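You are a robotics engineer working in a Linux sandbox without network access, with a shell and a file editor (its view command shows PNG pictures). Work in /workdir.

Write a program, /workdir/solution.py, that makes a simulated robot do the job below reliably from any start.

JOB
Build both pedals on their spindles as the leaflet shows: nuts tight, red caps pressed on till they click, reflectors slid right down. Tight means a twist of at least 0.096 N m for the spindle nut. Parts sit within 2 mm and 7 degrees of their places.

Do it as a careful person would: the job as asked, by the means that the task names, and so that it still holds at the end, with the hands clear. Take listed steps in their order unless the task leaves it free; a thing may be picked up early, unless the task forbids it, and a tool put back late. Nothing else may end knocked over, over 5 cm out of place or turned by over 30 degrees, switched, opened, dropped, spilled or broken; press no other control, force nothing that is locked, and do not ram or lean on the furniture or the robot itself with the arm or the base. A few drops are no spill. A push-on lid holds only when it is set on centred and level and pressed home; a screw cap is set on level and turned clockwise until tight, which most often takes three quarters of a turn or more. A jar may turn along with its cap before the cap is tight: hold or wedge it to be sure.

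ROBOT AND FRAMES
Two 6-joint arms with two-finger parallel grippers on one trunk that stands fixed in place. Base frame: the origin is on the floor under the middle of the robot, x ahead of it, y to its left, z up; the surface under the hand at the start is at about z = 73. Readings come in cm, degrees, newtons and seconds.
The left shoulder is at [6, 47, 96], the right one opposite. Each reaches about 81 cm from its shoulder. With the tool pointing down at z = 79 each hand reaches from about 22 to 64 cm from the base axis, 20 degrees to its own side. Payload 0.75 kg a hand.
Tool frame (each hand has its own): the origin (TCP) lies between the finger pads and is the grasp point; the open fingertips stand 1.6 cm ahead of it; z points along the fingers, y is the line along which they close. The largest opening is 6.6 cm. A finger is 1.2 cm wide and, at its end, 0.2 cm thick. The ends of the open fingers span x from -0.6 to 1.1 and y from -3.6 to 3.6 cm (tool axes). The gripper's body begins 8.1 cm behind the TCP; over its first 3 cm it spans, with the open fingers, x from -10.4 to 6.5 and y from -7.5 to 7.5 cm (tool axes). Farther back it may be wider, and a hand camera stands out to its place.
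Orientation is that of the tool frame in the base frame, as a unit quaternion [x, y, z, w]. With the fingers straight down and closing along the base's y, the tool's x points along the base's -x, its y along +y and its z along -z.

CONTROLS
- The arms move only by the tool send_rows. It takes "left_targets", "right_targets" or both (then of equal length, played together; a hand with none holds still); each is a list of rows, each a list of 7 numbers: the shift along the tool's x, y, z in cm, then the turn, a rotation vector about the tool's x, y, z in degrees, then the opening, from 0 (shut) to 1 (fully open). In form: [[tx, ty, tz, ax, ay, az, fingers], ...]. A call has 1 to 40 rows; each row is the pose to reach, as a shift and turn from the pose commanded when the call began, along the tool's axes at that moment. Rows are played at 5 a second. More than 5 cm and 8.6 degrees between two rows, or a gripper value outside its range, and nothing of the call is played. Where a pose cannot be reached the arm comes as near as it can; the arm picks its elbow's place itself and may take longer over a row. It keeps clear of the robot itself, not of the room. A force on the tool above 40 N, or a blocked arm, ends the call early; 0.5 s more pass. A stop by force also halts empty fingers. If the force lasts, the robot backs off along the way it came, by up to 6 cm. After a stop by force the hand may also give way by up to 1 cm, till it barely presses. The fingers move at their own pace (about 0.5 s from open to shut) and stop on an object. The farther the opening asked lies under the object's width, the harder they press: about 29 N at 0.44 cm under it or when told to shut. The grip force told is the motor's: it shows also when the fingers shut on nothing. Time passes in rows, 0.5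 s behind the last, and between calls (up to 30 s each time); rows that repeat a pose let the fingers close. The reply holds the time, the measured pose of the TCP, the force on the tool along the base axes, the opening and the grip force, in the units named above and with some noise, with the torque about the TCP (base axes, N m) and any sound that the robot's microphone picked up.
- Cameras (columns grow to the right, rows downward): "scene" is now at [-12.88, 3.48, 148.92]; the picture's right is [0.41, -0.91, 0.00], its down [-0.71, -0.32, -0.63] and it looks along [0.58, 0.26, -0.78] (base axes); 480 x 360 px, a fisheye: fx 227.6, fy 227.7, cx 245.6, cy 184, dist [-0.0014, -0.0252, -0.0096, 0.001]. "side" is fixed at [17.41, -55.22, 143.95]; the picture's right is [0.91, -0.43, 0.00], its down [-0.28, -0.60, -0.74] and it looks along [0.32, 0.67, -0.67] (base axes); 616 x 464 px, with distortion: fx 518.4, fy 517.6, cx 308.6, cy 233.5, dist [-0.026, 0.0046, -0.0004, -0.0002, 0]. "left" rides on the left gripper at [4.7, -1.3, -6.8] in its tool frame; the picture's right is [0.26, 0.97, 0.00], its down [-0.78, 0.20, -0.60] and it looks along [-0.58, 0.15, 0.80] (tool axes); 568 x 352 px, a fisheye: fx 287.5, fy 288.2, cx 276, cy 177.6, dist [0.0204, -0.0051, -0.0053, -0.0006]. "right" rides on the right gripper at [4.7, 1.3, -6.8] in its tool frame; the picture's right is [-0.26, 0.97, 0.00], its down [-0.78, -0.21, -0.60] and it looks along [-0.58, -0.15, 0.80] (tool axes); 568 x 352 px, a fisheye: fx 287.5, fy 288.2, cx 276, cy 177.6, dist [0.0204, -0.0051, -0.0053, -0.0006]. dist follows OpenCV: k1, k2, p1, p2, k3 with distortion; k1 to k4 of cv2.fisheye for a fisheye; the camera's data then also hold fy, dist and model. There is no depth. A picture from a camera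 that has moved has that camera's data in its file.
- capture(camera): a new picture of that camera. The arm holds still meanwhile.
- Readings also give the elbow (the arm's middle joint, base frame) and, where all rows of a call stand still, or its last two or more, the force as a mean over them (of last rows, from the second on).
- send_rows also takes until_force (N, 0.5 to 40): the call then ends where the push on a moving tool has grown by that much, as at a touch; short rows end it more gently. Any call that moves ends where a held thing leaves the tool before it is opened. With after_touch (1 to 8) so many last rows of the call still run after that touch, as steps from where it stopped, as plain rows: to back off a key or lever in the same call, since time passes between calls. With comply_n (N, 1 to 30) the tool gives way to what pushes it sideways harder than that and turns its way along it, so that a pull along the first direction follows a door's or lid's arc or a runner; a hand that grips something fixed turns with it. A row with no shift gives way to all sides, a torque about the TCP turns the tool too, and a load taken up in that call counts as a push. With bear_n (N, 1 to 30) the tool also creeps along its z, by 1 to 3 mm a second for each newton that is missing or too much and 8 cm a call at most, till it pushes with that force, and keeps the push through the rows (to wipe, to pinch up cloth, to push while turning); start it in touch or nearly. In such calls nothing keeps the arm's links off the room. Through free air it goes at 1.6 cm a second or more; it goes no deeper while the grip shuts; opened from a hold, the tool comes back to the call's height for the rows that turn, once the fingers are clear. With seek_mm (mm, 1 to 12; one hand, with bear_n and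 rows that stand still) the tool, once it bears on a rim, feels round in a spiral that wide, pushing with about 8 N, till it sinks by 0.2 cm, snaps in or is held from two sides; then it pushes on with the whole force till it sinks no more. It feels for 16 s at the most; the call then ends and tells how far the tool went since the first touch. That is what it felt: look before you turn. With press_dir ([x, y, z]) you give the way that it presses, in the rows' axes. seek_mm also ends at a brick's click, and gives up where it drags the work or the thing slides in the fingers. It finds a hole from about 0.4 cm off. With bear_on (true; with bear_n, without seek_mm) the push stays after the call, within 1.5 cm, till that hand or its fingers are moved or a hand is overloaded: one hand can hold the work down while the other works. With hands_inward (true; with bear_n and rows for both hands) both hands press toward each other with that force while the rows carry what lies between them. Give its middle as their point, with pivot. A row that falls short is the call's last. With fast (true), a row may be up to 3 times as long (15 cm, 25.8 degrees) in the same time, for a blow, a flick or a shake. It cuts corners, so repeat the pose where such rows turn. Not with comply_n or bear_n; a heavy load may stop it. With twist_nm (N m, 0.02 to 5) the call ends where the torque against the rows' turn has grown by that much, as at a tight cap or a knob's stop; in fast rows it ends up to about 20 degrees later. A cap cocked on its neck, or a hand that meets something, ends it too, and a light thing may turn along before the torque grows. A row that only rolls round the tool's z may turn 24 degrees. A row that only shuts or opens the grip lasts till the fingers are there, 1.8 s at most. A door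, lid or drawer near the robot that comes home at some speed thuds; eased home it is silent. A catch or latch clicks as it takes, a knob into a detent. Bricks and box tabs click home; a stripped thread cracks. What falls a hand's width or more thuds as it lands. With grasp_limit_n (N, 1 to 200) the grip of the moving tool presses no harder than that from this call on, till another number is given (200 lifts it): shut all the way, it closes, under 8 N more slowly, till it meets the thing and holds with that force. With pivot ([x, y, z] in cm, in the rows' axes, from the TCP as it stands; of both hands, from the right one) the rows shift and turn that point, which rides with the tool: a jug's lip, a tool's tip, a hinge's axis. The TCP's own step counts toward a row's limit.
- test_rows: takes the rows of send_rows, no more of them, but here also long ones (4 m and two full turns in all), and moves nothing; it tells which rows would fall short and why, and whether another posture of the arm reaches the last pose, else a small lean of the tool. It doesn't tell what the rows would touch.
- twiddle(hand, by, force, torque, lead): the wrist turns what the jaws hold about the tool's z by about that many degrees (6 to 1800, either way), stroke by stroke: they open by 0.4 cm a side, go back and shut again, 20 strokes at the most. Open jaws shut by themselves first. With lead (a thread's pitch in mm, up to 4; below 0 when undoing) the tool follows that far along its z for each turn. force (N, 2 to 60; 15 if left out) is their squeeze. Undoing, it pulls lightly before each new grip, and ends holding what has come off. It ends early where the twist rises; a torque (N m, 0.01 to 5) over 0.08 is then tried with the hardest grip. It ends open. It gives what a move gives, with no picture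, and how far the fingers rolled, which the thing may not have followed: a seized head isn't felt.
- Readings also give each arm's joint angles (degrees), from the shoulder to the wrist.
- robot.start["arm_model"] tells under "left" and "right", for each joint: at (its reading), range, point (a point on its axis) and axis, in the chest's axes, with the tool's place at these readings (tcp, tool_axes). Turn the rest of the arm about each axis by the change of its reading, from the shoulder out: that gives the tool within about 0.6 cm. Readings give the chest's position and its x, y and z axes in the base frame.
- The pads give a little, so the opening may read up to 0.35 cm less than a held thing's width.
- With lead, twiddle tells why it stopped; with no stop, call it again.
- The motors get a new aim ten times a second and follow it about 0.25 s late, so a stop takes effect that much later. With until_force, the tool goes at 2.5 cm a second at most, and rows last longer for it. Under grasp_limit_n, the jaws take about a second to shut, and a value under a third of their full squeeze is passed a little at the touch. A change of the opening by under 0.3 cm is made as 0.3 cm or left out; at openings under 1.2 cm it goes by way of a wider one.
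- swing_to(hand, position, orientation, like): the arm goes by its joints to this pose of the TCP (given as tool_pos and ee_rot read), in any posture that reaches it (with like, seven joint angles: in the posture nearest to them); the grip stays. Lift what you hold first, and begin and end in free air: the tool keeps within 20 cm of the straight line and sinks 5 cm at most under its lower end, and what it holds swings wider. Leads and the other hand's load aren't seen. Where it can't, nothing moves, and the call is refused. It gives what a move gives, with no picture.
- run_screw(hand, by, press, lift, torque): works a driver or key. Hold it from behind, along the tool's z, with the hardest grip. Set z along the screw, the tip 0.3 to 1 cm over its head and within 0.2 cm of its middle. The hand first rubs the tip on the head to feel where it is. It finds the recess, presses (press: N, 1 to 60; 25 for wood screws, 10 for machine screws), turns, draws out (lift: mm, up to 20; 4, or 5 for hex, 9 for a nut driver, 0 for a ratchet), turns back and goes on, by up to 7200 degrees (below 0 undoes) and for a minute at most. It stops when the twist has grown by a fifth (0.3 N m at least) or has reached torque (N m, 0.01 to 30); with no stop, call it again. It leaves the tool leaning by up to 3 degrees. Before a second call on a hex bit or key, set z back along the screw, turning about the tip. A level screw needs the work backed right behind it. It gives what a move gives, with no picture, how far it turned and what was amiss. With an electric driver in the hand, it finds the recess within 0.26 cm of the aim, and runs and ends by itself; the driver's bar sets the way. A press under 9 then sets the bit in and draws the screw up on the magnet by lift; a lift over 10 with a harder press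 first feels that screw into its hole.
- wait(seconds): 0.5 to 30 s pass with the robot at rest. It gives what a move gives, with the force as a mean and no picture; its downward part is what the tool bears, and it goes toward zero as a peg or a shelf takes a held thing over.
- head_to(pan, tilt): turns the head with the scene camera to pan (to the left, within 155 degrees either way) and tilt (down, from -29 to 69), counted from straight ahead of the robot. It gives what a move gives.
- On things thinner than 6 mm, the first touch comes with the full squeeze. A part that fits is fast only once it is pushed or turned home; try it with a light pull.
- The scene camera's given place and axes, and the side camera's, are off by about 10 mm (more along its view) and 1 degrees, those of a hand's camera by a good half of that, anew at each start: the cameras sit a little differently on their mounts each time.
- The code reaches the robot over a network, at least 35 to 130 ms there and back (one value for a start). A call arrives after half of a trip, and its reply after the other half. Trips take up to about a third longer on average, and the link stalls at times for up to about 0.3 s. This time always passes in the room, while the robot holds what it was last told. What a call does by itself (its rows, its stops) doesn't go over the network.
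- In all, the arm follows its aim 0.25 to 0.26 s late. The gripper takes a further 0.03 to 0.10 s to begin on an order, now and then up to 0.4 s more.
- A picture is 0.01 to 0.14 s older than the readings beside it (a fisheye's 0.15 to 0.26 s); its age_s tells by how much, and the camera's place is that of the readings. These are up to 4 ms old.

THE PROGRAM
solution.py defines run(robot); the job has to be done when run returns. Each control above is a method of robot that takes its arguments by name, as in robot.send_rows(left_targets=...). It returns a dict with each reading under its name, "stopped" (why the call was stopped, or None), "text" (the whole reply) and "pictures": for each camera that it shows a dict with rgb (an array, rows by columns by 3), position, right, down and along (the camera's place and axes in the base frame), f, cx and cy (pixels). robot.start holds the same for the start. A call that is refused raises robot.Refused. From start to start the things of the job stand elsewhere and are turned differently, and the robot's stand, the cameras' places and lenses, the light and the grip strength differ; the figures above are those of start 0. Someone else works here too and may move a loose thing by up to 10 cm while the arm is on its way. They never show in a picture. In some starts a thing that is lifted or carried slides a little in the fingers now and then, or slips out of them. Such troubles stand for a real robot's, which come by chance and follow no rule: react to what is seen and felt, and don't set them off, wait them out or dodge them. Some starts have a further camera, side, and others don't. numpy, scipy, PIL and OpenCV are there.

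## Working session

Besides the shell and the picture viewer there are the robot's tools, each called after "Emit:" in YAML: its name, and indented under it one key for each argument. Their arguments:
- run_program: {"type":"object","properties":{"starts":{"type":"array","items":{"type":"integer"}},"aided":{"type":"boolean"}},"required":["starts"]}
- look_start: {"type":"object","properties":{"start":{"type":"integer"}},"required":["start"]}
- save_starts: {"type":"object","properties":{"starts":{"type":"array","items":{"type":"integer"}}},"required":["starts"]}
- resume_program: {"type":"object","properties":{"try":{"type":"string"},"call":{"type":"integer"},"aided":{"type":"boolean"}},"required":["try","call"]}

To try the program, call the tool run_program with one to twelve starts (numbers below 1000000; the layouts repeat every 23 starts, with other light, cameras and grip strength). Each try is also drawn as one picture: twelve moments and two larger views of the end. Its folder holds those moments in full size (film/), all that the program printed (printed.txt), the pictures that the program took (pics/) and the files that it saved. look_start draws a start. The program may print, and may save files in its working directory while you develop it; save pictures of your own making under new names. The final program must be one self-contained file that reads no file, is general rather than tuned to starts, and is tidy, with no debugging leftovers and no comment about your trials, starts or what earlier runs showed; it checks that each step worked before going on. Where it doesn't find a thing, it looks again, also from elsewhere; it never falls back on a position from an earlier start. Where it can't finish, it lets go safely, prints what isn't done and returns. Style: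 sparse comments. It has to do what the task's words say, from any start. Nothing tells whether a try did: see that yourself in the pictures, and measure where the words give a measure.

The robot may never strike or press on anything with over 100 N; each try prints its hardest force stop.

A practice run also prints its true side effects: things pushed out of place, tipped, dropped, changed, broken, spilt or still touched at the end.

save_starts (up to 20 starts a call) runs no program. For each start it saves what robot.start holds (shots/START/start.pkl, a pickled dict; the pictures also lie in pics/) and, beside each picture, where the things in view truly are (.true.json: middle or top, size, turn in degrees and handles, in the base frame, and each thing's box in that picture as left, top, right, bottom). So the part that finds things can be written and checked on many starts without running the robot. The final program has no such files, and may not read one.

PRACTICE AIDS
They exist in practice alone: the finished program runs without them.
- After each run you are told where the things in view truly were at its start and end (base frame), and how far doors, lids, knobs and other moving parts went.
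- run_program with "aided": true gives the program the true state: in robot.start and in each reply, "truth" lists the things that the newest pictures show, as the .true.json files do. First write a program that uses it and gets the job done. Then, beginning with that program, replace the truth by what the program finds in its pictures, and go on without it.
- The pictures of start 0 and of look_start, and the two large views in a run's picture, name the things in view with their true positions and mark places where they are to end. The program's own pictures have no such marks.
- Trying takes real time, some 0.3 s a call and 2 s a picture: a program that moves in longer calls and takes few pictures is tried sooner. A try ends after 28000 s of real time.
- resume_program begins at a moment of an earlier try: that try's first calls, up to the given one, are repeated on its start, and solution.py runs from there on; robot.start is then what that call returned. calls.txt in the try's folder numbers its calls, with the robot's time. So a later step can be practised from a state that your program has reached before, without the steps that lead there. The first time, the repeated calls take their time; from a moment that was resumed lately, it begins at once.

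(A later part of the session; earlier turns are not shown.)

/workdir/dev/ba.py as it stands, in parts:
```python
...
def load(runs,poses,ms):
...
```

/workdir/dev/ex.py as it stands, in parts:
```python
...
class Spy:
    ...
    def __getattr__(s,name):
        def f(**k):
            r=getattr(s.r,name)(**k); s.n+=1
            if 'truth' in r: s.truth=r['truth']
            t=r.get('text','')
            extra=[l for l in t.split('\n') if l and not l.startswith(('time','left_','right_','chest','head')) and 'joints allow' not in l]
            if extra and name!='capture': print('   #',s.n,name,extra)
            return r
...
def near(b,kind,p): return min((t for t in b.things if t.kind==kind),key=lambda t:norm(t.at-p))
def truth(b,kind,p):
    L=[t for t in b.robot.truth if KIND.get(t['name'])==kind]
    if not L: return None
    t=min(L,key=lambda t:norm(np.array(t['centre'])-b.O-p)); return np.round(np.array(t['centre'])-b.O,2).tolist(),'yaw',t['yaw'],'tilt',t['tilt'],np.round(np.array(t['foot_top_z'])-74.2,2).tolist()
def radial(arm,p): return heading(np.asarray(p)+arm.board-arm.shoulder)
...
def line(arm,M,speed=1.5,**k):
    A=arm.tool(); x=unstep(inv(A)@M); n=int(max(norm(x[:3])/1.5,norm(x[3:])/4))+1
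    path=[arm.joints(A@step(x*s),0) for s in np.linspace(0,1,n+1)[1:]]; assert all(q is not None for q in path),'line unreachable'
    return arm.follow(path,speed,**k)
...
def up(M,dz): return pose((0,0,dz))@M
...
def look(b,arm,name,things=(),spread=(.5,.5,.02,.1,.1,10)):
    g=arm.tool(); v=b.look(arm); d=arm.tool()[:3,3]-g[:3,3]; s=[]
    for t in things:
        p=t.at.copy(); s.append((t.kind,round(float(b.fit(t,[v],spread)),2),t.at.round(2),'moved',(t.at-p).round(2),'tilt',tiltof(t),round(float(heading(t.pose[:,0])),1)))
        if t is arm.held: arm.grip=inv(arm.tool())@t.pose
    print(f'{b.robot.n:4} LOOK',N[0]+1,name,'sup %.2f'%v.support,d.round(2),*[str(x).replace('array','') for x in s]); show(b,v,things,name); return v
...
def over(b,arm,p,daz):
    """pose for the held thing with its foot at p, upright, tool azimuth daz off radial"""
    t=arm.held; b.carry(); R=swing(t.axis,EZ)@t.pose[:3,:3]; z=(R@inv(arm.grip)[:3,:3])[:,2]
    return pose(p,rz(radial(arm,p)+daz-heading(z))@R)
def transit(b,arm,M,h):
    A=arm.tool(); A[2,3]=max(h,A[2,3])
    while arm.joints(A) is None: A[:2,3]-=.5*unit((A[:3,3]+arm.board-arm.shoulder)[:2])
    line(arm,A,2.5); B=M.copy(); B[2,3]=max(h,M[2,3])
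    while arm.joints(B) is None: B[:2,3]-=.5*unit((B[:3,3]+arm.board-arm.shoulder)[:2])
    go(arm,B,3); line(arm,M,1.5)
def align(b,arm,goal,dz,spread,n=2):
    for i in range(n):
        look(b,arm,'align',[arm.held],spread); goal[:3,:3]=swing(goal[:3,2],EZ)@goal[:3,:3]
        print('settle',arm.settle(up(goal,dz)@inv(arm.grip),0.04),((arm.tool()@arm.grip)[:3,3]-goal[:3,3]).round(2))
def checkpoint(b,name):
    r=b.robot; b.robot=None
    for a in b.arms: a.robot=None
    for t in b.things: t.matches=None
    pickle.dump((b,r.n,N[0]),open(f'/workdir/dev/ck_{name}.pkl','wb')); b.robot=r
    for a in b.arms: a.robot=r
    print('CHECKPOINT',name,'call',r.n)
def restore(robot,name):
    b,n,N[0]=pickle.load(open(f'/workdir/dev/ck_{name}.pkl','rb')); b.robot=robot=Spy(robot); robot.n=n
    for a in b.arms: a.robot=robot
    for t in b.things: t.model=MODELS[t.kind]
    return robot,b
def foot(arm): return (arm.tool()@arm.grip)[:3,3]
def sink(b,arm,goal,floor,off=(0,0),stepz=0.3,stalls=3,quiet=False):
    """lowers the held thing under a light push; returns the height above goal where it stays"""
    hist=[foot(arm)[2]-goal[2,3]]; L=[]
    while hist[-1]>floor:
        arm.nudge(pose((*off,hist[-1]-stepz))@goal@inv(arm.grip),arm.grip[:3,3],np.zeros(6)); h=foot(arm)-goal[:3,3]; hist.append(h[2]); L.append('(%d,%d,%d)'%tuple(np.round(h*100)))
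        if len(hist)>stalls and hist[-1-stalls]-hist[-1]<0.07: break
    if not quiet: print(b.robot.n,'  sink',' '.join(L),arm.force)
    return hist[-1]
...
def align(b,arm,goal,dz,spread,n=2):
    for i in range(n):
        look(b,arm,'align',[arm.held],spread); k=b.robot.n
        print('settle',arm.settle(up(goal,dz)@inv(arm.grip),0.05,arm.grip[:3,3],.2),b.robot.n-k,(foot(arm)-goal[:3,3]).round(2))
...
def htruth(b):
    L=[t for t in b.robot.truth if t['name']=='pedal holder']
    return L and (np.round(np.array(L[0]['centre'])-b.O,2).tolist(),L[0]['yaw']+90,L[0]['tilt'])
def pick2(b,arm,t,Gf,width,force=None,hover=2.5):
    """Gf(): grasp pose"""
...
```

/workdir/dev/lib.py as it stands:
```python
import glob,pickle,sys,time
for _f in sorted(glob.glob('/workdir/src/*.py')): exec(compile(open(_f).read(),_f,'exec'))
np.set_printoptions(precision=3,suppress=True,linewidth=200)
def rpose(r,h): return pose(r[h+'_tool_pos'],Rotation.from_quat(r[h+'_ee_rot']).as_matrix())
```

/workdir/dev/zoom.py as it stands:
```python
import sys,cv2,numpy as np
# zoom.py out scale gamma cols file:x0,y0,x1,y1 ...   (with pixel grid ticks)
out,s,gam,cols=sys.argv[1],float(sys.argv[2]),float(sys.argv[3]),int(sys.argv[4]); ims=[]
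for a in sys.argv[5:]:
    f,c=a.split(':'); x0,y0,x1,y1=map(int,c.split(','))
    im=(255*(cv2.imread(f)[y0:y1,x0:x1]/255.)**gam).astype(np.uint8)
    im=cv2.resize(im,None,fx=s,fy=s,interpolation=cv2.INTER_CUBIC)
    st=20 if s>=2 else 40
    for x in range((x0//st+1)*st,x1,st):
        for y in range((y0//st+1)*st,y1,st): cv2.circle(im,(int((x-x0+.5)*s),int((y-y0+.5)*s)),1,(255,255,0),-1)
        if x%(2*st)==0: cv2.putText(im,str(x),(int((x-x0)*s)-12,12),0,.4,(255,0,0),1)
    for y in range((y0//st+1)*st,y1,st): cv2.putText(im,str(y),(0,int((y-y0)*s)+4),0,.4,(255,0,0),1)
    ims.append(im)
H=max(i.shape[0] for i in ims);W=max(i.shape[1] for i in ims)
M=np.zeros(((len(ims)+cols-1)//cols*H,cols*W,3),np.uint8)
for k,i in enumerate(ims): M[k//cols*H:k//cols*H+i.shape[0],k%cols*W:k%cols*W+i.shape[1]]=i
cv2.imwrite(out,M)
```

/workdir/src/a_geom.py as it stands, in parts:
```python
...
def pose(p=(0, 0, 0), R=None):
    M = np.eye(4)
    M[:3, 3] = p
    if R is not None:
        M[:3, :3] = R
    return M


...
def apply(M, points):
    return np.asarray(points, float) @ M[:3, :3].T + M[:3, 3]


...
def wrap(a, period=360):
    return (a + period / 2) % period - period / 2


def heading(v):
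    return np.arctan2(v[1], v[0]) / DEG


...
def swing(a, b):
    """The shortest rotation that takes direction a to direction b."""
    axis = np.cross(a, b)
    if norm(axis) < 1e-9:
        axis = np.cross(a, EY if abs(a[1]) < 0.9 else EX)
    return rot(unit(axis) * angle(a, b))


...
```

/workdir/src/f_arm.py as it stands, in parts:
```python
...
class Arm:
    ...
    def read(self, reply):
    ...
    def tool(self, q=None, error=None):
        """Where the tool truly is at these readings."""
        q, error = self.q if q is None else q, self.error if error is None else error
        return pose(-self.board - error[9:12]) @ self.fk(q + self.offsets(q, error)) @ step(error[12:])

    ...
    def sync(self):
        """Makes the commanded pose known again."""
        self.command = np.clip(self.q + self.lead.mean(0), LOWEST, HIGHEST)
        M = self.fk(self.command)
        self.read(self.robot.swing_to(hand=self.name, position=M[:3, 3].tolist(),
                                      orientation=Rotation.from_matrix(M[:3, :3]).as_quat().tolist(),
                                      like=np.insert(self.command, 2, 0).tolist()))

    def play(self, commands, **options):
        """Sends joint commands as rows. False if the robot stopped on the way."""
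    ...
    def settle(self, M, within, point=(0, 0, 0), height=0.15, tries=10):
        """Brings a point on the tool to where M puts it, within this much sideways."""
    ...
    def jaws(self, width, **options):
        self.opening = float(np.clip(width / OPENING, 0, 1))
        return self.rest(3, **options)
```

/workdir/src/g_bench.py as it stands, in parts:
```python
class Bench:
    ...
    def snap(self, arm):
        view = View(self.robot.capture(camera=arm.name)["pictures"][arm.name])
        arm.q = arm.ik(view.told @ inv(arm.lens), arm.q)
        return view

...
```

```bash
cd /workdir
python - <<'E'
import json
for t in json.load(open('/workdir/shots/0/pics/000_side.true.json')) if 0 else []: print(t)
import glob
f=glob.glob('/workdir/shots/0/pics/*side.true.json')[0]; d=json.load(open(f)); d=d if isinstance(d,list) else list(d.values())[0]
seen=set()
for t in d:
    if t['name'] not in seen: seen.add(t['name']); print(t)
E
cat > solution.py <<'E'
import sys; sys.path.insert(0,'/workdir/dev')
from ex import *
def run(robot):
    robot,b=restore(robot,'m_hoverb'); arm=b.arms[1]; t=arm.held; goal=pose((-.17,0,0))@b.goal; robot.n=279
    arm.read(robot.wait(seconds=.5)); arm.opening=1/OPENING; arm.sync(); arm.held=None; c=goal[:3,3]+[0,-.04,0]
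    R=arm.tool()[:3,:3]; P=np.array([.45,0,1.6])
    def at(z): return pose(np.r_[c[:2],z]-R@P,R)
    def Z(): return apply(arm.tool(),P)[2]
    def see(tag):
        b.snap(arm); T=truth(b,'bearing',c); print(robot.n,tag,(apply(arm.tool(),P)-c).round(2),arm.width,np.round(arm.reply.get('right_mean force',arm.force),1),T[0],T[4:],truth(b,'body',c)[::4]); return T[5][0]
    arm.settle(at(10.2),.05,P,.15,10); see('hover')
    for F in (15,22,30):
        r=robot.send_rows(right_targets=[[0,0,0,0,0,0,arm.opening]]*20,bear_n=F); arm.read(r); see(f'bear{F}')
    arm.sync(); line(arm,at(12.5),.5); t.pose[:3,3]=[*c[:2],9.1]; look(b,arm,'pressed'); arm.jaws(4); look(b,arm,'pressed'); see('end')
    checkpoint(b,'m_bearing')
E
```

```text
Traceback (most recent call last):
  File "<stdin>", line 6, in <module>
TypeError: 'float' object is not iterable
```

Emit:
resume_program:
  try: "030_start0"
  call: 279
  aided: true

```text
start 0: the program ran to its end; ended at 408 s after 23 calls; force stops 1, the hardest at 40 N; side effects: none; picture: runs/031_start0/film.png
truly, at the start (base frame, cm): pedal body middle [65.6, 16.8, 77.7], turned 28.0 degrees; pedal bearing middle [55.5, 16.0, 75.3], turned -90.0 degrees; amber reflector middle [54.5, 24.0, 77.0], turned -90.0 degrees; amber reflector middle [54.5, 29.5, 77.0], turned -90.0 degrees; pedal body middle [64.7, -15.7, 77.7], turned 19.0 degrees; pedal bearing middle [55.5, -17.0, 75.3], turned -90.0 degrees; amber reflector middle [54.5, -25.0, 77.0], turned -90.0 degrees; amber reflector middle [54.5, -30.5, 77.0], turned -90.0 degrees; spindle nut middle [42.9, 14.9, 74.6], turned 28.0 degrees; dust cap middle [36.8, 20.6, 74.1], turned -153.0 degrees; spindle nut middle [47.0, -17.0, 74.6],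 turned -90.0 degrees; dust cap middle [41.9, -23.9, 75.3], turned -177.0 degrees; blue nipple driver middle [36.2, 49.0, 79.6], turned -90.0 degrees; rim plug middle [25.3, 47.6, 75.2], turned -90.0 degrees; driver holder middle [36.0, 49.0, 75.3], turned -90.0 degrees; rim plug middle [21.7, 47.6, 75.2], turned -90.0 degrees
truly, at the end (base frame, cm): pedal body middle [65.0, 16.8, 77.7], turned 28.0 degrees; pedal bearing middle [54.9, 16.0, 75.3], turned -90.0 degrees; amber reflector middle [53.9, 24.0, 77.0], turned -90.0 degrees; amber reflector middle [53.9, 29.5, 77.0], turned -90.0 degrees; pedal body middle [44.7, -6.3, 80.3], turned 121.0 degrees; pedal bearing middle [44.7, -6.3, 83.7], turned -135.0 degrees; amber reflector middle [53.9, -25.0, 77.0], turned -90.0 degrees; amber reflector middle [53.9, -30.5, 77.0], turned -90.0 degrees; spindle nut middle [42.3, 14.9, 74.6], turned 28.0 degrees; dust cap middle [36.8, 20.6, 74.1], turned -153.0 degrees; spindle nut middle [46.4, -17.0, 74.6], turned -90.0 degrees; dust cap middle [41.3, -23.9, 75.3], turned -177.0 degrees; pedal holder middle [44.7, -0.1, 79.6], turned -91.0 degrees; pedal parts board middle [55.8, -0.5, 74.7], turned -90.0 degrees; blue nipple driver middle [36.2, 49.0, 79.6], turned -90.0 degrees; driver holder middle [36.0, 49.0, 75.3], turned -90.0 degrees
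   # 280 wait ['stops so far: 1, the hardest at 40 N']
   # 281 swing_to ['stops so far: 1, the hardest at 40 N']
   # 282 send_rows ['stops so far: 1, the hardest at 40 N']
   # 283 send_rows ['stops so far: 1, the hardest at 40 N']
   # 284 send_rows ['stops so far: 1, the hardest at 40 N']
   # 285 send_rows ['stops so far: 1, the hardest at 40 N']
   # 286 send_rows ['stops so far: 1, the hardest at 40 N']
   # 287 send_rows ['stops so far: 1, the hardest at 40 N']
288 hover [ 0.01 -0.09  1.21] 1.02 [-0.6  0.  -1. ] [-13.3, -5.9, 9.5] (2, [9.2, 9.9]) ([-13.3, -5.9, 6.1], 0)
   # 289 send_rows ['stops so far: 1, the hardest at 40 N']
290 bear15 [0.56 0.23 0.79] 1.08 [ 1.7  0.8 14.6] [-13.3, -5.9, 9.5] (1, [9.2, 9.9]) ([-13.3, -5.8, 6.1], 0)
   # 291 send_rows ['stops so far: 1, the hardest at 40 N']
292 bear22 [0.96 0.47 0.77] 1.1 [-2.9 -4.8 22.6] [-13.2, -5.8, 9.5] (1, [9.2, 9.8]) ([-13.3, -5.8, 6.1], 0)
   # 293 send_rows ['stops so far: 1, the hardest at 40 N']
294 bear30 [1.04 0.54 0.76] 1.16 [-5.9 -8.1 32.2] [-13.2, -5.8, 9.5] (1, [9.2, 9.8]) ([-13.2, -5.8, 6.1], 0)
   # 295 swing_to ['stops so far: 1, the hardest at 40 N']
   # 296 send_rows ['stops so far: 1, the hardest at 40 N']
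   # 297 send_rows ['stops so far: 1, the hardest at 40 N']
 298 LOOK 23 pressed sup 0.56 [ 0.04 -0.02  0.05]
   # 299 send_rows ['stops so far: 1, the hardest at 40 N']
   # 300 send_rows ['stops so far: 1, the hardest at 40 N']
 301 LOOK 24 pressed sup 0.67 [-0.04 -0.1  -0.01]
302 end [0.22 0.12 3.92] 4.02 [-1.8 -3.7 -1.4] [-13.2, -5.8, 9.5] (1, [9.2, 9.8]) ([-13.2, -5.8, 6.1], 0)
CHECKPOINT m_bearing call 302
```

```bash
cd /workdir
sed -i "s/'right_','chest','head'))/'right_','chest','head','stops so far'))/" dev/ex.py
python - <<'E'
import json,glob
f=glob.glob('/workdir/shots/0/pics/*side.true.json')[0]; d=json.load(open(f)); d=[v for v in d.values() if isinstance(v,list) and v and isinstance(v[0],dict)][0]
seen=set()
for t in d:
    if t['name'] not in seen: seen.add(t['name']); print(t)
E
cat > solution.py <<'E'
import sys; sys.path.insert(0,'/workdir/dev')
from ex import *
def run(robot):
    robot,b=restore(robot,'m_bearing'); arm=b.arms[1]; c=np.array([-13.42,-5.72,0]); near(b,'bearing',c+[0,0,9]).pose[:3,3]=c+[0,0,9.2]
    t=near(b,'nut',(-11,-16.5,0)); az=radial(arm,t.at)+25; az=heading(t.pose[:,0])+wrap(az-heading(t.pose[:,0]),60); print(az,heading(t.pose[:,0]))
    pick2(b,arm,t,lambda:pose(t.at+[0,0,1.75],aim(az,0,True)),3.4)
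    line(arm,up(arm.tool(),3),1.5); look(b,arm,'lifted',[t],(.1,.1,.05,1,1,2)); print(truth(b,'nut',t.at),arm.grip[:3,3])
    goal=over(b,arm,c+[0,0,9.8],0); R=aim(radial(arm,c)+25,0,True); goal=pose(c+[0,0,9.8],R@arm.grip[:3,:3])
    transit(b,arm,up(goal,1.8)@inv(arm.grip),15); align(b,arm,goal,1.5,(.05,.05,.02,1,1,2)); print(truth(b,'nut',t.at),truth(b,'body',c))
    b.goal=goal; checkpoint(b,'m_hovern')
E
```

```text
{'name': 'pedal body', 'centre': [65.6, 16.8, 77.7], 'size': [8.7, 2.5, 7.0], 'yaw': 28.0, 'tilt': 0, 'foot_top_z': [74.2, 81.2], 'box': [355, 177, 388, 224]}
{'name': 'pedal bearing', 'centre': [55.5, 16.0, 75.3], 'size': [1.9, 1.9, 0.6], 'yaw': -90.0, 'tilt': 0, 'foot_top_z': [75.0, 75.6], 'box': [326, 219, 335, 228]}
{'name': 'amber reflector', 'centre': [54.5, 24.0, 77.0], 'size': [0.6, 1.4, 5.6], 'yaw': -90.0, 'tilt': 0, 'foot_top_z': [74.2, 79.8], 'box': [306, 185, 313, 204]}
{'name': 'spindle nut', 'centre': [42.9, 14.9, 74.6], 'size': [1.8, 1.8, 0.9], 'yaw': 28.0, 'tilt': 0, 'foot_top_z': [74.2, 75.1], 'box': [271, 243, 280, 252]}
{'name': 'dust cap', 'centre': [36.8, 20.6, 74.1], 'size': [2.6, 2.6, 2.2], 'yaw': -153.0, 'tilt': 180, 'foot_top_z': [73.0, 75.2], 'box': [231, 231, 244, 248]}
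{'name': 'blue nipple driver', 'centre': [36.2, 49.0, 79.6], 'size': [2.4, 2.2, 10.8], 'yaw': -90.0, 'tilt': 2, 'foot_top_z': [74.2, 85.0]}
{'name': 'rim plug', 'centre': [25.3, 47.6, 75.2], 'size': [1.0, 1.0, 0.8], 'yaw': -90.0, 'tilt': 0, 'foot_top_z': [74.8, 75.6]}
{'name': 'driver holder', 'centre': [36.0, 49.0, 75.3], 'size': [7.0, 7.0, 4.6], 'yaw': -90.0, 'tilt': 0, 'foot_top_z': [73.0, 77.6], 'box': [185, 158, 212, 183]}
```

Emit:
resume_program:
  try: "031_start0"
  call: 302
  aided: true

```text
start 0: the program ran to its end; ended at 445 s after 25 calls; force stops 0; side effects: ped nut1 is still touched; picture: runs/032_start0/film.png
truly, at the start (base frame, cm): pedal body middle [65.6, 16.8, 77.7], turned 28.0 degrees; pedal bearing middle [55.5, 16.0, 75.3], turned -90.0 degrees; amber reflector middle [54.5, 24.0, 77.0], turned -90.0 degrees; amber reflector middle [54.5, 29.5, 77.0], turned -90.0 degrees; pedal body middle [64.7, -15.7, 77.7], turned 19.0 degrees; pedal bearing middle [55.5, -17.0, 75.3], turned -90.0 degrees; amber reflector middle [54.5, -25.0, 77.0], turned -90.0 degrees; amber reflector middle [54.5, -30.5, 77.0], turned -90.0 degrees; spindle nut middle [42.9, 14.9, 74.6], turned 28.0 degrees; dust cap middle [36.8, 20.6, 74.1], turned -153.0 degrees; spindle nut middle [47.0, -17.0, 74.6], turned -90.0 degrees; dust cap middle [41.9, -23.9, 75.3], turned -177.0 degrees; blue nipple driver middle [36.2, 49.0, 79.6], turned -90.0 degrees; rim plug middle [25.3, 47.6, 75.2], turned -90.0 degrees; driver holder middle [36.0, 49.0, 75.3], turned -90.0 degrees; rim plug middle [21.7, 47.6, 75.2], turned -90.0 degrees
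truly, at the end (base frame, cm): pedal body middle [65.0, 16.8, 77.7], turned 28.0 degrees; pedal bearing middle [54.9, 16.0, 75.3], turned -90.0 degrees; amber reflector middle [53.9, 24.0, 77.0], turned -90.0 degrees; amber reflector middle [53.9, 29.5, 77.0], turned -90.0 degrees; pedal body middle [44.7, -6.3, 80.3], turned 121.0 degrees; pedal bearing middle [44.7, -6.3, 83.7], turned -135.0 degrees; amber reflector middle [53.9, -25.0, 77.0], turned -90.0 degrees; amber reflector middle [53.9, -30.5, 77.0], turned -90.0 degrees; spindle nut middle [42.3, 14.9, 74.6], turned 28.0 degrees; dust cap middle [36.8, 20.6, 74.1], turned -153.0 degrees; spindle nut middle [44.8, -6.3, 85.8], turned 101.0 degrees; dust cap middle [41.3, -23.9, 75.3], turned -177.0 degrees; pedal holder middle [44.7, -0.1, 79.6], turned -91.0 degrees; pedal parts board middle [55.8, -0.5, 74.7], turned -90.0 degrees; blue nipple driver middle [36.2, 49.0, 79.6], turned -90.0 degrees; driver holder middle [36.0, 49.0, 75.3], turned -90.0 degrees
-118.8067926944353 -90.0
 307 LOOK 25 pre sup 0.60 [ 0.1   0.15 -0.06] ('nut', 0.73, ([-11.56, -16.47,  -0.05]), 'moved', ([-0.06,  0.03, -0.  ]), 'tilt', ([-0., -0.]), -90.0)
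 310 LOOK 26 pre2 sup 0.60 [-0.12 -0.07 -0.14] ('nut', 0.63, ([-11.57, -16.47,  -0.05]), 'moved', ([-0.01,  0.  , -0.  ]), 'tilt', ([-0., -0.]), -90.0)
settle True
 311 at         [-11.53 -16.5    1.64] w 3.42 0.1 F [-3.6 -2.3  3.2] held None
 312 shut       [-11.56 -16.47   1.63] w 1.66 28.4 F [0.  0.5 0.4] held None
 314 LOOK 27 shut sup 0.62 [-0.   -0.    0.04] ('nut', 0.91, ([-11.55, -16.46,  -0.02]), 'moved', ([ 0.02,  0.01, -0.  ]), 'tilt', ([-0. , -0.1]), -90.0)
 317 LOOK 28 lifted sup 0.65 [0.   0.05 0.12] ('nut', 1.0, ([-11.49, -16.29,   3.16]), 'moved', ([ 0.02,  0.03, -0.02]), 'tilt', ([ 0.2, -0.1]), -90.1)
([-11.5, -16.3, 3.6], 'yaw', -90.0, 'tilt', 0, [3.2, 4.1]) [-0.039 -0.007  1.714]
 322 LOOK 29 align sup 0.79 [0.09 0.06 0.05] ('nut', 0.89, ([-13.31,  -5.72,  11.69]), 'moved', ([-0.02, -0.  , -0.  ]), 'tilt', ([-0.2, -0.7]), 100.5)
settle True 2 [0.   0.02 1.34]
 326 LOOK 30 align sup 0.86 [ 0.06 -0.08 -0.03] ('nut', 0.88, ([-13.36,  -5.77,  11.1 ]), 'moved', ([-0.,  0., -0.]), 'tilt', ([-0. , -0.6]), 100.7)
settle True 1 [-0.    0.02  1.31]
([-13.1, -5.8, 11.6], 'yaw', 101.0, 'tilt', 2, [11.1, 12.0]) ([-13.2, -5.8, 6.1], 'yaw', 121.0, 'tilt', 0, [2.6, 9.6])
CHECKPOINT m_hovern call 327
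```

```bash
cd /workdir
cat > solution.py <<'E'
import sys; sys.path.insert(0,'/workdir/dev')
from ex import *
def run(robot):
    robot,b=restore(robot,'m_hovern'); arm=b.arms[1]; t=arm.held; goal=pose((-.08,0,0))@b.goal; P=arm.grip[:3,3]
    def see(tag):
        b.snap(arm); T=truth(b,'nut',t.at); print(robot.n,tag,(foot(arm)-goal[:3,3]).round(2),arm.width,np.round(arm.reply.get('right_mean force',arm.force),1),arm.reply['right_moment'],T[0],T[2],T[4:],truth(b,'body',t.at)[::2]); return T[5][0]
    arm.settle(up(goal,1.3)@inv(arm.grip),.04,P,.15,8); see('hover')
    sink(b,arm,goal,0.1,stepz=.25); z=see('sunk')
    for i in range(4):
        r=robot.twiddle(hand='right',by=360,lead=1.25,force=15,torque=0.12); arm.read(r); see('tw'); print(arm.q.round(1),r['time'])
E
python dev/zoom.py /tmp/a.png 2 .7 2 runs/032_start0/v026_pre2.png:400,180,700,420 runs/032_start0/v030_align.png:400,180,700,420
```

```text
(no output)
```

Emit:
resume_program:
  try: "032_start0"
  call: 327
  aided: true

```text
start 0: the program ran to its end; ended at 657 s after 16 calls; force stops 0; side effects: ped body1 is still touched; picture: runs/033_start0/film.png
truly, at the start (base frame, cm): pedal body middle [65.6, 16.8, 77.7], turned 28.0 degrees; pedal bearing middle [55.5, 16.0, 75.3], turned -90.0 degrees; amber reflector middle [54.5, 24.0, 77.0], turned -90.0 degrees; amber reflector middle [54.5, 29.5, 77.0], turned -90.0 degrees; pedal body middle [64.7, -15.7, 77.7], turned 19.0 degrees; pedal bearing middle [55.5, -17.0, 75.3], turned -90.0 degrees; amber reflector middle [54.5, -25.0, 77.0], turned -90.0 degrees; amber reflector middle [54.5, -30.5, 77.0], turned -90.0 degrees; spindle nut middle [42.9, 14.9, 74.6], turned 28.0 degrees; dust cap middle [36.8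, 20.6, 74.1], turned -153.0 degrees; spindle nut middle [47.0, -17.0, 74.6], turned -90.0 degrees; dust cap middle [41.9, -23.9, 75.3], turned -177.0 degrees; blue nipple driver middle [36.2, 49.0, 79.6], turned -90.0 degrees; rim plug middle [25.3, 47.6, 75.2], turned -90.0 degrees; driver holder middle [36.0, 49.0, 75.3], turned -90.0 degrees; rim plug middle [21.7, 47.6, 75.2], turned -90.0 degrees
truly, at the end (base frame, cm): pedal body middle [65.0, 16.8, 77.7], turned 28.0 degrees; pedal bearing middle [54.9, 16.0, 75.3], turned -90.0 degrees; amber reflector middle [53.9, 24.0, 77.0], turned -90.0 degrees; amber reflector middle [53.9, 29.5, 77.0], turned -90.0 degrees; pedal body middle [44.7, -6.4, 80.3], turned 102.0 degrees; pedal bearing middle [44.7, -6.3, 83.7], turned -136.0 degrees; amber reflector middle [53.9, -25.0, 77.0], turned -90.0 degrees; amber reflector middle [53.9, -30.5, 77.0], turned -90.0 degrees; spindle nut middle [42.3, 14.9, 74.6], turned 28.0 degrees; dust cap middle [36.8, 20.6, 74.1], turned -153.0 degrees; spindle nut middle [44.7, -6.3, 85.0], turned -84.0 degrees; dust cap middle [41.3, -23.9, 75.3], turned -177.0 degrees; pedal holder middle [44.7, -0.1, 79.6], turned -91.0 degrees; pedal parts board middle [55.9, -0.5, 74.7], turned -90.0 degrees; blue nipple driver middle [36.2, 49.0, 79.6], turned -90.0 degrees; driver holder middle [36.0, 49.0, 75.3], turned -90.0 degrees
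329 hover [ 0.05 -0.04  1.38] 1.66 [-0.5 -1.5 -1.8] [0.16, -0.08, -0.06] [-13.2, -5.8, 11.5] 103.0 (1, [11.0, 12.0]) ([-13.2, -5.8, 6.1], 121.0, 0)
334   sink (8,10,119) (-6,-3,75) (-7,-2,77) (-2,-1,74) (-2,1,73) [-11.8 -11.9   4.4]
335 sunk [ 0.02 -0.07  0.76] 1.66 [-11.8 -11.9   4.4] [0.07, -0.16, 0.04] [-13.2, -5.8, 10.8] 102.0 (0, [10.4, 11.3]) ([-13.3, -5.8, 6.1], 121.0, 0)
   # 336 twiddle ['fingers rolled: 36.0', 'strokes: 4', 'stopped: the arm has no room for the strokes']
337 tw [-0.1  -0.24  1.22] 1.7 [ 0.1 -0.1  2. ] [-0.21, 0.09, 0.09] [-13.2, -5.8, 10.8] 62.0 (0, [10.4, 11.3]) ([-13.3, -5.8, 6.1], 121.0, 0)
[ 46.7  49.   49.6  -0.   81.1 154.5] 488.4
   # 338 twiddle ['fingers rolled: 167.0', 'strokes: 5']
339 tw [ 0.12 -0.02 -0.72] 6.6 [0.5 1.3 0.9] [-0.1, 0.01, 0.05] [-13.2, -5.8, 10.8] -84.0 (0, [10.3, 11.2]) ([-13.3, -5.8, 6.1], 112.0, 0)
[ 46.3  50.8  49.8   1.   79.1 154.3] 565.6
   # 340 twiddle ['fingers rolled: 5.0', 'strokes: 3']
341 tw [ 0.27  0.15 -1.28] 6.6 [1.  1.4 1.3] [-0.01, 0.0, 0.04] [-13.2, -5.8, 10.8] -84.0 (0, [10.3, 11.2]) ([-13.2, -5.8, 6.1], 104.0, 0)
[ 45.9  53.   46.8   2.   80.9 164.3] 631.2
   # 342 twiddle ['fingers rolled: 3.0', 'strokes: 3', 'stopped: the arm has no room for the strokes']
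343 tw [ 0.28  0.1  -0.95] 2.32 [-0.1  2.5  0.5] [0.01, -0.09, 0.01] [-13.2, -5.8, 10.8] -84.0 (0, [10.3, 11.2]) ([-13.2, -5.9, 6.1], 102.0, 0)
[ 45.6  52.6  46.9   2.7  81.2 175.2] 656.8
```

View /tmp/a.png

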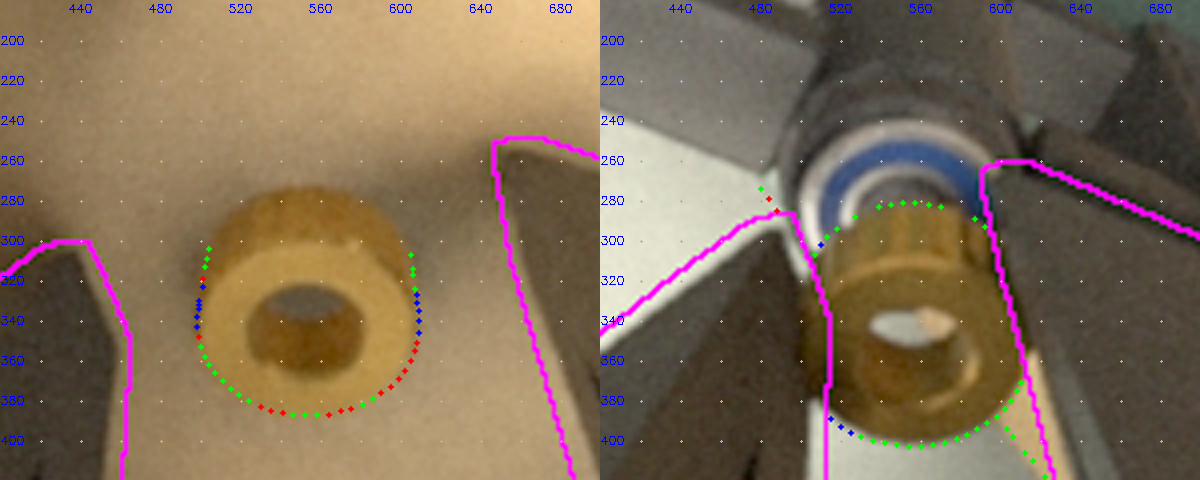

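```bash
cd /workdir
cat > solution.py <<'E'
import sys; sys.path.insert(0,'/workdir/dev')
from ex import *
def run(robot):
    robot,b=restore(robot,'m_hovern'); arm=b.arms[1]; t=arm.held; goal=pose((-.08,0,0))@b.goal; P=arm.grip[:3,3]
    def see(tag,snap=True):
        if snap: b.snap(arm)
        T=truth(b,'nut',t.at); print(robot.n,tag,round(arm.q[5]),round((arm.command-arm.q)[5],2),(apply(arm.tool(),(0,0,1.6))-goal[:3,3]).round(2),arm.width,np.round(arm.reply.get('right_mean force',arm.force),1),arm.reply['right_moment'][2],T[0],T[2],T[5],truth(b,'body',t.at)[2]); return T[5][0]
    arm.settle(up(goal,1.3)@inv(arm.grip),.04,P,.15,8); see('hover')
    sink(b,arm,goal,0.1,stepz=.25); z=see('sunk'); arm.held=None
    def roll(to,**k):
        q=arm.command.copy(); q[5]=to; n=int(abs(to-arm.command[5])/22)+1
        return arm.play(list(np.linspace(arm.command,q,n+1)[1:]),**k)
    for i in range(6):
        arm.jaws(2.8); roll(-170); M=arm.tool(); M=pose(np.r_[goal[:2,3],z+.25+1.6],swing(M[:3,2],-EZ)@M[:3,:3]); arm.settle(M,.08,(0,0,1.6),.15,4); arm.jaws(0); see('grip',False)
        for to in (-60,55,170):
            roll(to); z=see('roll')
E
```

```text
(no output)
```

Emit:
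resume_program:
  try: "032_start0"
  call: 327
  aided: true

```text
start 0: the program ran to its end; ended at 542 s after 69 calls; force stops 0; side effects: ped nut1 is still touched; picture: runs/034_start0/film.png
truly, at the start (base frame, cm): pedal body middle [65.6, 16.8, 77.7], turned 28.0 degrees; pedal bearing middle [55.5, 16.0, 75.3], turned -90.0 degrees; amber reflector middle [54.5, 24.0, 77.0], turned -90.0 degrees; amber reflector middle [54.5, 29.5, 77.0], turned -90.0 degrees; pedal body middle [64.7, -15.7, 77.7], turned 19.0 degrees; pedal bearing middle [55.5, -17.0, 75.3], turned -90.0 degrees; amber reflector middle [54.5, -25.0, 77.0], turned -90.0 degrees; amber reflector middle [54.5, -30.5, 77.0], turned -90.0 degrees; spindle nut middle [42.9, 14.9, 74.6], turned 28.0 degrees; dust cap middle [36.8, 20.6, 74.1], turned -153.0 degrees; spindle nut middle [47.0, -17.0, 74.6], turned -90.0 degrees; dust cap middle [41.9, -23.9, 75.3], turned -177.0 degrees; blue nipple driver middle [36.2, 49.0, 79.6], turned -90.0 degrees; rim plug middle [25.3, 47.6, 75.2], turned -90.0 degrees; driver holder middle [36.0, 49.0, 75.3], turned -90.0 degrees; rim plug middle [21.7, 47.6, 75.2], turned -90.0 degrees
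truly, at the end (base frame, cm): pedal body middle [65.0, 16.8, 77.7], turned 28.0 degrees; pedal bearing middle [54.9, 16.0, 75.3], turned -90.0 degrees; amber reflector middle [53.9, 24.0, 77.0], turned -90.0 degrees; amber reflector middle [53.9, 29.5, 77.0], turned -90.0 degrees; pedal body middle [44.6, -6.3, 80.3], turned 121.0 degrees; pedal bearing middle [44.7, -6.3, 83.7], turned -136.0 degrees; amber reflector middle [53.9, -25.0, 77.0], turned -90.0 degrees; amber reflector middle [53.9, -30.5, 77.0], turned -90.0 degrees; spindle nut middle [42.3, 14.9, 74.6], turned 28.0 degrees; dust cap middle [36.8, 20.6, 74.1], turned -153.0 degrees; spindle nut middle [44.7, -6.3, 84.5], turned -136.0 degrees; dust cap middle [41.3, -23.9, 75.3], turned -177.0 degrees; pedal holder middle [44.7, -0.1, 79.6], turned -91.0 degrees; pedal parts board middle [55.9, -0.5, 74.7], turned -90.0 degrees; blue nipple driver middle [36.2, 49.0, 79.6], turned -90.0 degrees; driver holder middle [36.0, 49.0, 75.3], turned -90.0 degrees
21.0
340 roll -60 0.25 [-0.05 -0.11  0.78] 1.64 [-2.9 -2.  -0.1] 0.08 [-13.3, -5.8, 10.8] -9.0 [10.4, 11.3] 121.0
342 roll 55 0.28 [-0.06 -0.06  0.79] 1.64 [-2.9 -3.7  0. ] -0.01 [-13.3, -5.8, 10.8] -125.0 [10.3, 11.2] 121.0
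344 roll 170 0.42 [-0.   -0.08  0.77] 1.64 [2.7 3.3 1.5] 0.02 [-13.3, -5.8, 10.7] 120.0 [10.3, 11.2] 121.0
348 grip -170 0.02 [0.02 0.03 0.8 ] 1.68 [6.3 6.4 1. ] 0.01 [-13.3, -5.8, 10.7] 120.0 [10.3, 11.2] 121.0
350 roll -60 0.37 [-0.03 -0.14  0.82] 1.68 [-1.1 -0.5 -1.1] 0.07 [-13.3, -5.8, 10.7] 10.0 [10.3, 11.2] 121.0
352 roll 55 0.29 [-0.1  -0.04  0.81] 1.68 [-2.6 -0.8  0. ] 0.02 [-13.3, -5.8, 10.7] -107.0 [10.2, 11.1] 121.0
354 roll 169 0.6 [-0.02 -0.05  0.82] 1.66 [0.3 1.1 0. ] -0.02 [-13.3, -5.8, 10.7] 137.0 [10.2, 11.1] 121.0
359 grip -169 0.02 [0.03 0.01 0.76] 1.66 [-0.7 -0.2 -2.2] 0.0 [-13.3, -5.8, 10.7] 136.0 [10.2, 11.1] 121.0
361 roll -60 0.22 [ 0.02 -0.13  0.74] 1.66 [-1.2 -1.4 -0.9] 0.03 [-13.2, -5.8, 10.6] 28.0 [10.2, 11.1] 121.0
363 roll 54 0.6 [-0.06 -0.06  0.73] 1.66 [-3.  -1.7 -1.3] 0.02 [-13.2, -5.8, 10.6] -86.0 [10.1, 11.0] 121.0
365 roll 169 0.72 [ 0.04 -0.06  0.73] 1.66 [ 2.7  2.5 -0.8] 0.01 [-13.2, -5.8, 10.6] 159.0 [10.1, 11.0] 121.0
372 grip -170 0.12 [-0.04 -0.07  0.44] 1.66 [3.8 4.2 0.1] 0.04 [-13.2, -5.8, 10.6] 159.0 [10.1, 11.0] 121.0
374 roll -60 0.31 [-0.04 -0.02  0.45] 1.66 [-2.4 -3.7  0.7] 0.07 [-13.2, -5.8, 10.5] 50.0 [10.1, 11.0] 121.0
376 roll 55 0.41 [ 0.07 -0.08  0.44] 1.66 [ 0.3  0.3 -0.5] 0.03 [-13.2, -5.8, 10.5] -66.0 [10.0, 10.9] 121.0
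378 roll 170 0.39 [-0.04 -0.12  0.41] 1.66 [8.4 7.  3.2] 0.03 [-13.2, -5.8, 10.5] 179.0 [10.0, 10.9] 121.0
381 grip -170 0.12 [-0.03 -0.05  0.39] 1.68 [7.8 8.1 3.2] 0.04 [-13.2, -5.8, 10.5] 179.0 [10.0, 10.9] 121.0
383 roll -61 0.51 [-0.03 -0.05  0.37] 1.66 [-0.3  0.4  0.5] 0.04 [-13.2, -5.8, 10.4] 72.0 [10.0, 10.9] 121.0
385 roll 54 0.54 [ 0.01 -0.09  0.37] 1.66 [-8.6 -9.1 -3.8] 0.04 [-13.2, -5.8, 10.4] -42.0 [10.0, 10.9] 121.0
387 roll 170 0.22 [ 0.01 -0.09  0.35] 1.66 [6.8 6.4 3.3] 0.04 [-13.2, -5.8, 10.4] -157.0 [9.9, 10.8] 121.0
390 grip -170 0.32 [-0.01  0.    0.38] 1.66 [-1.8 -2.2  0.7] 0.08 [-13.2, -5.8, 10.4] -157.0 [9.9, 10.8] 121.0
392 roll -60 0.17 [-0.03 -0.13  0.35] 1.66 [-6.  -6.1  0.1] 0.06 [-13.2, -5.8, 10.3] 94.0 [9.9, 10.8] 121.0
394 roll 55 0.41 [-0.05 -0.07  0.35] 1.66 [-2.8 -3.1 -0.6] 0.05 [-13.2, -5.8, 10.3] -21.0 [9.9, 10.8] 121.0
396 roll 169 0.69 [ 0.   -0.06  0.33] 1.66 [-1.1 -0.8  0.2] 0.05 [-13.2, -5.8, 10.3] -136.0 [9.8, 10.7] 121.0
```

```bash
cd /workdir
cat > solution.py <<'E'
import sys; sys.path.insert(0,'/workdir/dev')
from ex import *
def run(robot):
    robot,b=restore(robot,'m_hovern'); arm=b.arms[1]; t=arm.held; goal=pose((-.08,0,0))@b.goal; robot.n=396; arm.held=None
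    arm.read(robot.wait(seconds=.5)); arm.opening=2.8/OPENING; arm.sync(); z=9.8; t.pose[:3,3]=goal[:3,3]
    def see(tag,snap=True):
        if snap: b.snap(arm)
        T=truth(b,'nut',t.at); print(robot.n,tag,round(arm.q[5]),round((arm.command-arm.q)[5],2),(apply(arm.tool(),(0,0,1.6))-goal[:3,3]).round(2),arm.width,arm.reply['right_moment'][2],T[2],T[5],truth(b,'body',t.at)[2],htruth(b)); return T[5][0]
    def roll(to,per=22,**k):
        q=arm.command.copy(); q[5]=to; n=int(abs(to-arm.command[5])/per)+1
        return arm.play(list(np.linspace(arm.command,q,n+1)[1:]),**k)
    arm.jaws(2.8); roll(-170); M=arm.tool(); M=pose(np.r_[goal[:2,3],z+.25+1.6],swing(M[:3,2],-EZ)@M[:3,:3]); arm.settle(M,.08,(0,0,1.6),.15,4); arm.jaws(0); see('grip',False)
    for to in range(-150,171,20):
        roll(to,8); see('roll')
        if arm.command[5]-arm.q[5]>1.5: 
            arm.play([arm.command]*5); see('hold')
    arm.jaws(3); line(arm,up(arm.tool(),2),1); look(b,arm,'tight'); see('end'); t.pose[2,3]=9.8; b.goal=goal; checkpoint(b,'m_nut')
E
```

```text
(no output)
```

Emit:
resume_program:
  try: "034_start0"
  call: 396
  aided: true

```text
start 0: the program ran to its end; ended at 582 s after 47 calls; force stops 0; side effects: none; picture: runs/035_start0/film.png
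truly, at the start (base frame, cm): pedal body middle [65.6, 16.8, 77.7], turned 28.0 degrees; pedal bearing middle [55.5, 16.0, 75.3], turned -90.0 degrees; amber reflector middle [54.5, 24.0, 77.0], turned -90.0 degrees; amber reflector middle [54.5, 29.5, 77.0], turned -90.0 degrees; pedal body middle [64.7, -15.7, 77.7], turned 19.0 degrees; pedal bearing middle [55.5, -17.0, 75.3], turned -90.0 degrees; amber reflector middle [54.5, -25.0, 77.0], turned -90.0 degrees; amber reflector middle [54.5, -30.5, 77.0], turned -90.0 degrees; spindle nut middle [42.9, 14.9, 74.6], turned 28.0 degrees; dust cap middle [36.8, 20.6, 74.1], turned -153.0 degrees; spindle nut middle [47.0, -17.0, 74.6], turned -90.0 degrees; dust cap middle [41.9, -23.9, 75.3], turned -177.0 degrees; blue nipple driver middle [36.2, 49.0, 79.6], turned -90.0 degrees; rim plug middle [25.3, 47.6, 75.2], turned -90.0 degrees; driver holder middle [36.0, 49.0, 75.3], turned -90.0 degrees; rim plug middle [21.7, 47.6, 75.2], turned -90.0 degrees
truly, at the end (base frame, cm): pedal body middle [65.0, 16.8, 77.7], turned 28.0 degrees; pedal bearing middle [54.9, 16.0, 75.3], turned -90.0 degrees; amber reflector middle [53.9, 24.0, 77.0], turned -90.0 degrees; amber reflector middle [53.9, 29.5, 77.0], turned -90.0 degrees; pedal body middle [45.7, -6.2, 80.3], turned 124.0 degrees; pedal bearing middle [45.7, -6.2, 83.7], turned -134.0 degrees; amber reflector middle [53.9, -25.0, 77.0], turned -90.0 degrees; amber reflector middle [53.9, -30.5, 77.0], turned -90.0 degrees; spindle nut middle [42.3, 15.0, 74.6], turned 28.0 degrees; dust cap middle [36.8, 20.6, 74.1], turned -153.0 degrees; spindle nut middle [45.7, -6.2, 84.4], turned 99.0 degrees; dust cap middle [41.3, -23.8, 75.3], turned -177.0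 degrees; pedal holder middle [45.4, 0.0, 79.6], turned -88.0 degrees; pedal parts board middle [55.9, -0.5, 74.7], turned -90.0 degrees; blue nipple driver middle [36.2, 49.0, 79.6], turned -90.0 degrees; driver holder middle [36.0, 49.0, 75.3], turned -90.0 degrees
401 grip -170 0.32 [0.07 0.04 0.33] 1.66 0.04 -136.0 [9.8, 10.7] 121.0 ([-13.2, 0.4, 5.4], -1.0, 0)
403 roll -150 0.35 [ 0.06 -0.09  0.34] 1.66 0.0 -155.0 [9.8, 10.7] 121.0 ([-13.2, 0.4, 5.4], -1.0, 0)
405 roll -130 0.44 [ 0.08 -0.12  0.32] 1.66 0.04 -175.0 [9.8, 10.7] 121.0 ([-13.2, 0.4, 5.4], -1.0, 0)
407 roll -110 0.33 [ 0.09 -0.15  0.31] 1.66 0.06 166.0 [9.8, 10.7] 121.0 ([-13.2, 0.4, 5.4], -1.0, 0)
409 roll -90 0.29 [ 0.06 -0.17  0.31] 1.66 0.04 147.0 [9.8, 10.7] 121.0 ([-13.2, 0.4, 5.4], -1.0, 0)
411 roll -71 0.8 [ 0.05 -0.2   0.29] 1.66 0.11 128.0 [9.8, 10.7] 121.0 ([-13.2, 0.4, 5.4], -1.0, 0)
413 roll -51 1.04 [-0.01 -0.2   0.31] 1.66 0.17 110.0 [9.8, 10.7] 121.0 ([-13.1, 0.4, 5.4], -1.0, 0)
415 roll -31 0.67 [-0.03 -0.1   0.31] 1.64 0.1 102.0 [9.8, 10.7] 121.0 ([-13.1, 0.4, 5.4], -1.0, 0)
417 roll -11 1.33 [-0.06 -0.18  0.3 ] 1.66 0.28 96.0 [9.8, 10.7] 121.0 ([-13.1, 0.4, 5.4], -1.0, 0)
419 roll 8 1.66 [-0.22 -0.3   0.32] 1.64 0.28 95.0 [9.8, 10.7] 121.0 ([-13.1, 0.4, 5.4], -1.0, 0)
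421 hold 9 0.66 [-0.15 -0.3   0.33] 1.6 0.02 96.0 [9.8, 10.7] 121.0 ([-13.0, 0.4, 5.4], 0.0, 0)
   # 422 send_rows ['stopped in row 3 (right hand): the held thing left the tool; the commanded pose is now the measured one']
right arm stopped: stopped in row 3 (right hand): the held thing left the tool; the commanded pose is now the measured one
424 roll 29 0.05 [-0.13 -0.28  0.36] 0.0 -0.01 99.0 [9.8, 10.7] 124.0 ([-12.5, 0.5, 5.4], 2.0, 0)
426 roll 50 0.38 [-0.11 -0.2   0.61] 0.0 0.04 99.0 [9.8, 10.7] 124.0 ([-12.5, 0.5, 5.4], 2.0, 0)
428 roll 70 0.3 [-0.12 -0.21  0.56] 0.0 -0.03 99.0 [9.8, 10.7] 124.0 ([-12.5, 0.5, 5.4], 2.0, 0)
430 roll 90 0.19 [-0.08 -0.2   0.51] 0.0 0.01 99.0 [9.8, 10.7] 124.0 ([-12.5, 0.5, 5.4], 2.0, 0)
432 roll 109 0.76 [-0.11 -0.23  0.5 ] 0.0 0.0 99.0 [9.8, 10.7] 124.0 ([-12.5, 0.5, 5.4], 2.0, 0)
434 roll 129 0.64 [-0.16 -0.25  0.52] 0.0 0.01 99.0 [9.8, 10.7] 124.0 ([-12.5, 0.5, 5.4], 2.0, 0)
436 roll 149 0.61 [-0.23 -0.24  0.4 ] 0.0 0.03 99.0 [9.8, 10.7] 124.0 ([-12.5, 0.5, 5.4], 2.0, 0)
438 roll 170 0.29 [-0.44 -0.09  0.42] 0.0 0.04 99.0 [9.8, 10.7] 124.0 ([-12.5, 0.5, 5.4], 2.0, 0)
 442 LOOK 31 tight sup 0.37 [ 0.11 -0.07  0.16]
443 end 170 0.14 [-1.47  0.84  2.78] 3.0 -0.01 99.0 [9.8, 10.7] 124.0 ([-12.5, 0.5, 5.4], 2.0, 0)
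CHECKPOINT m_nut call 443
```

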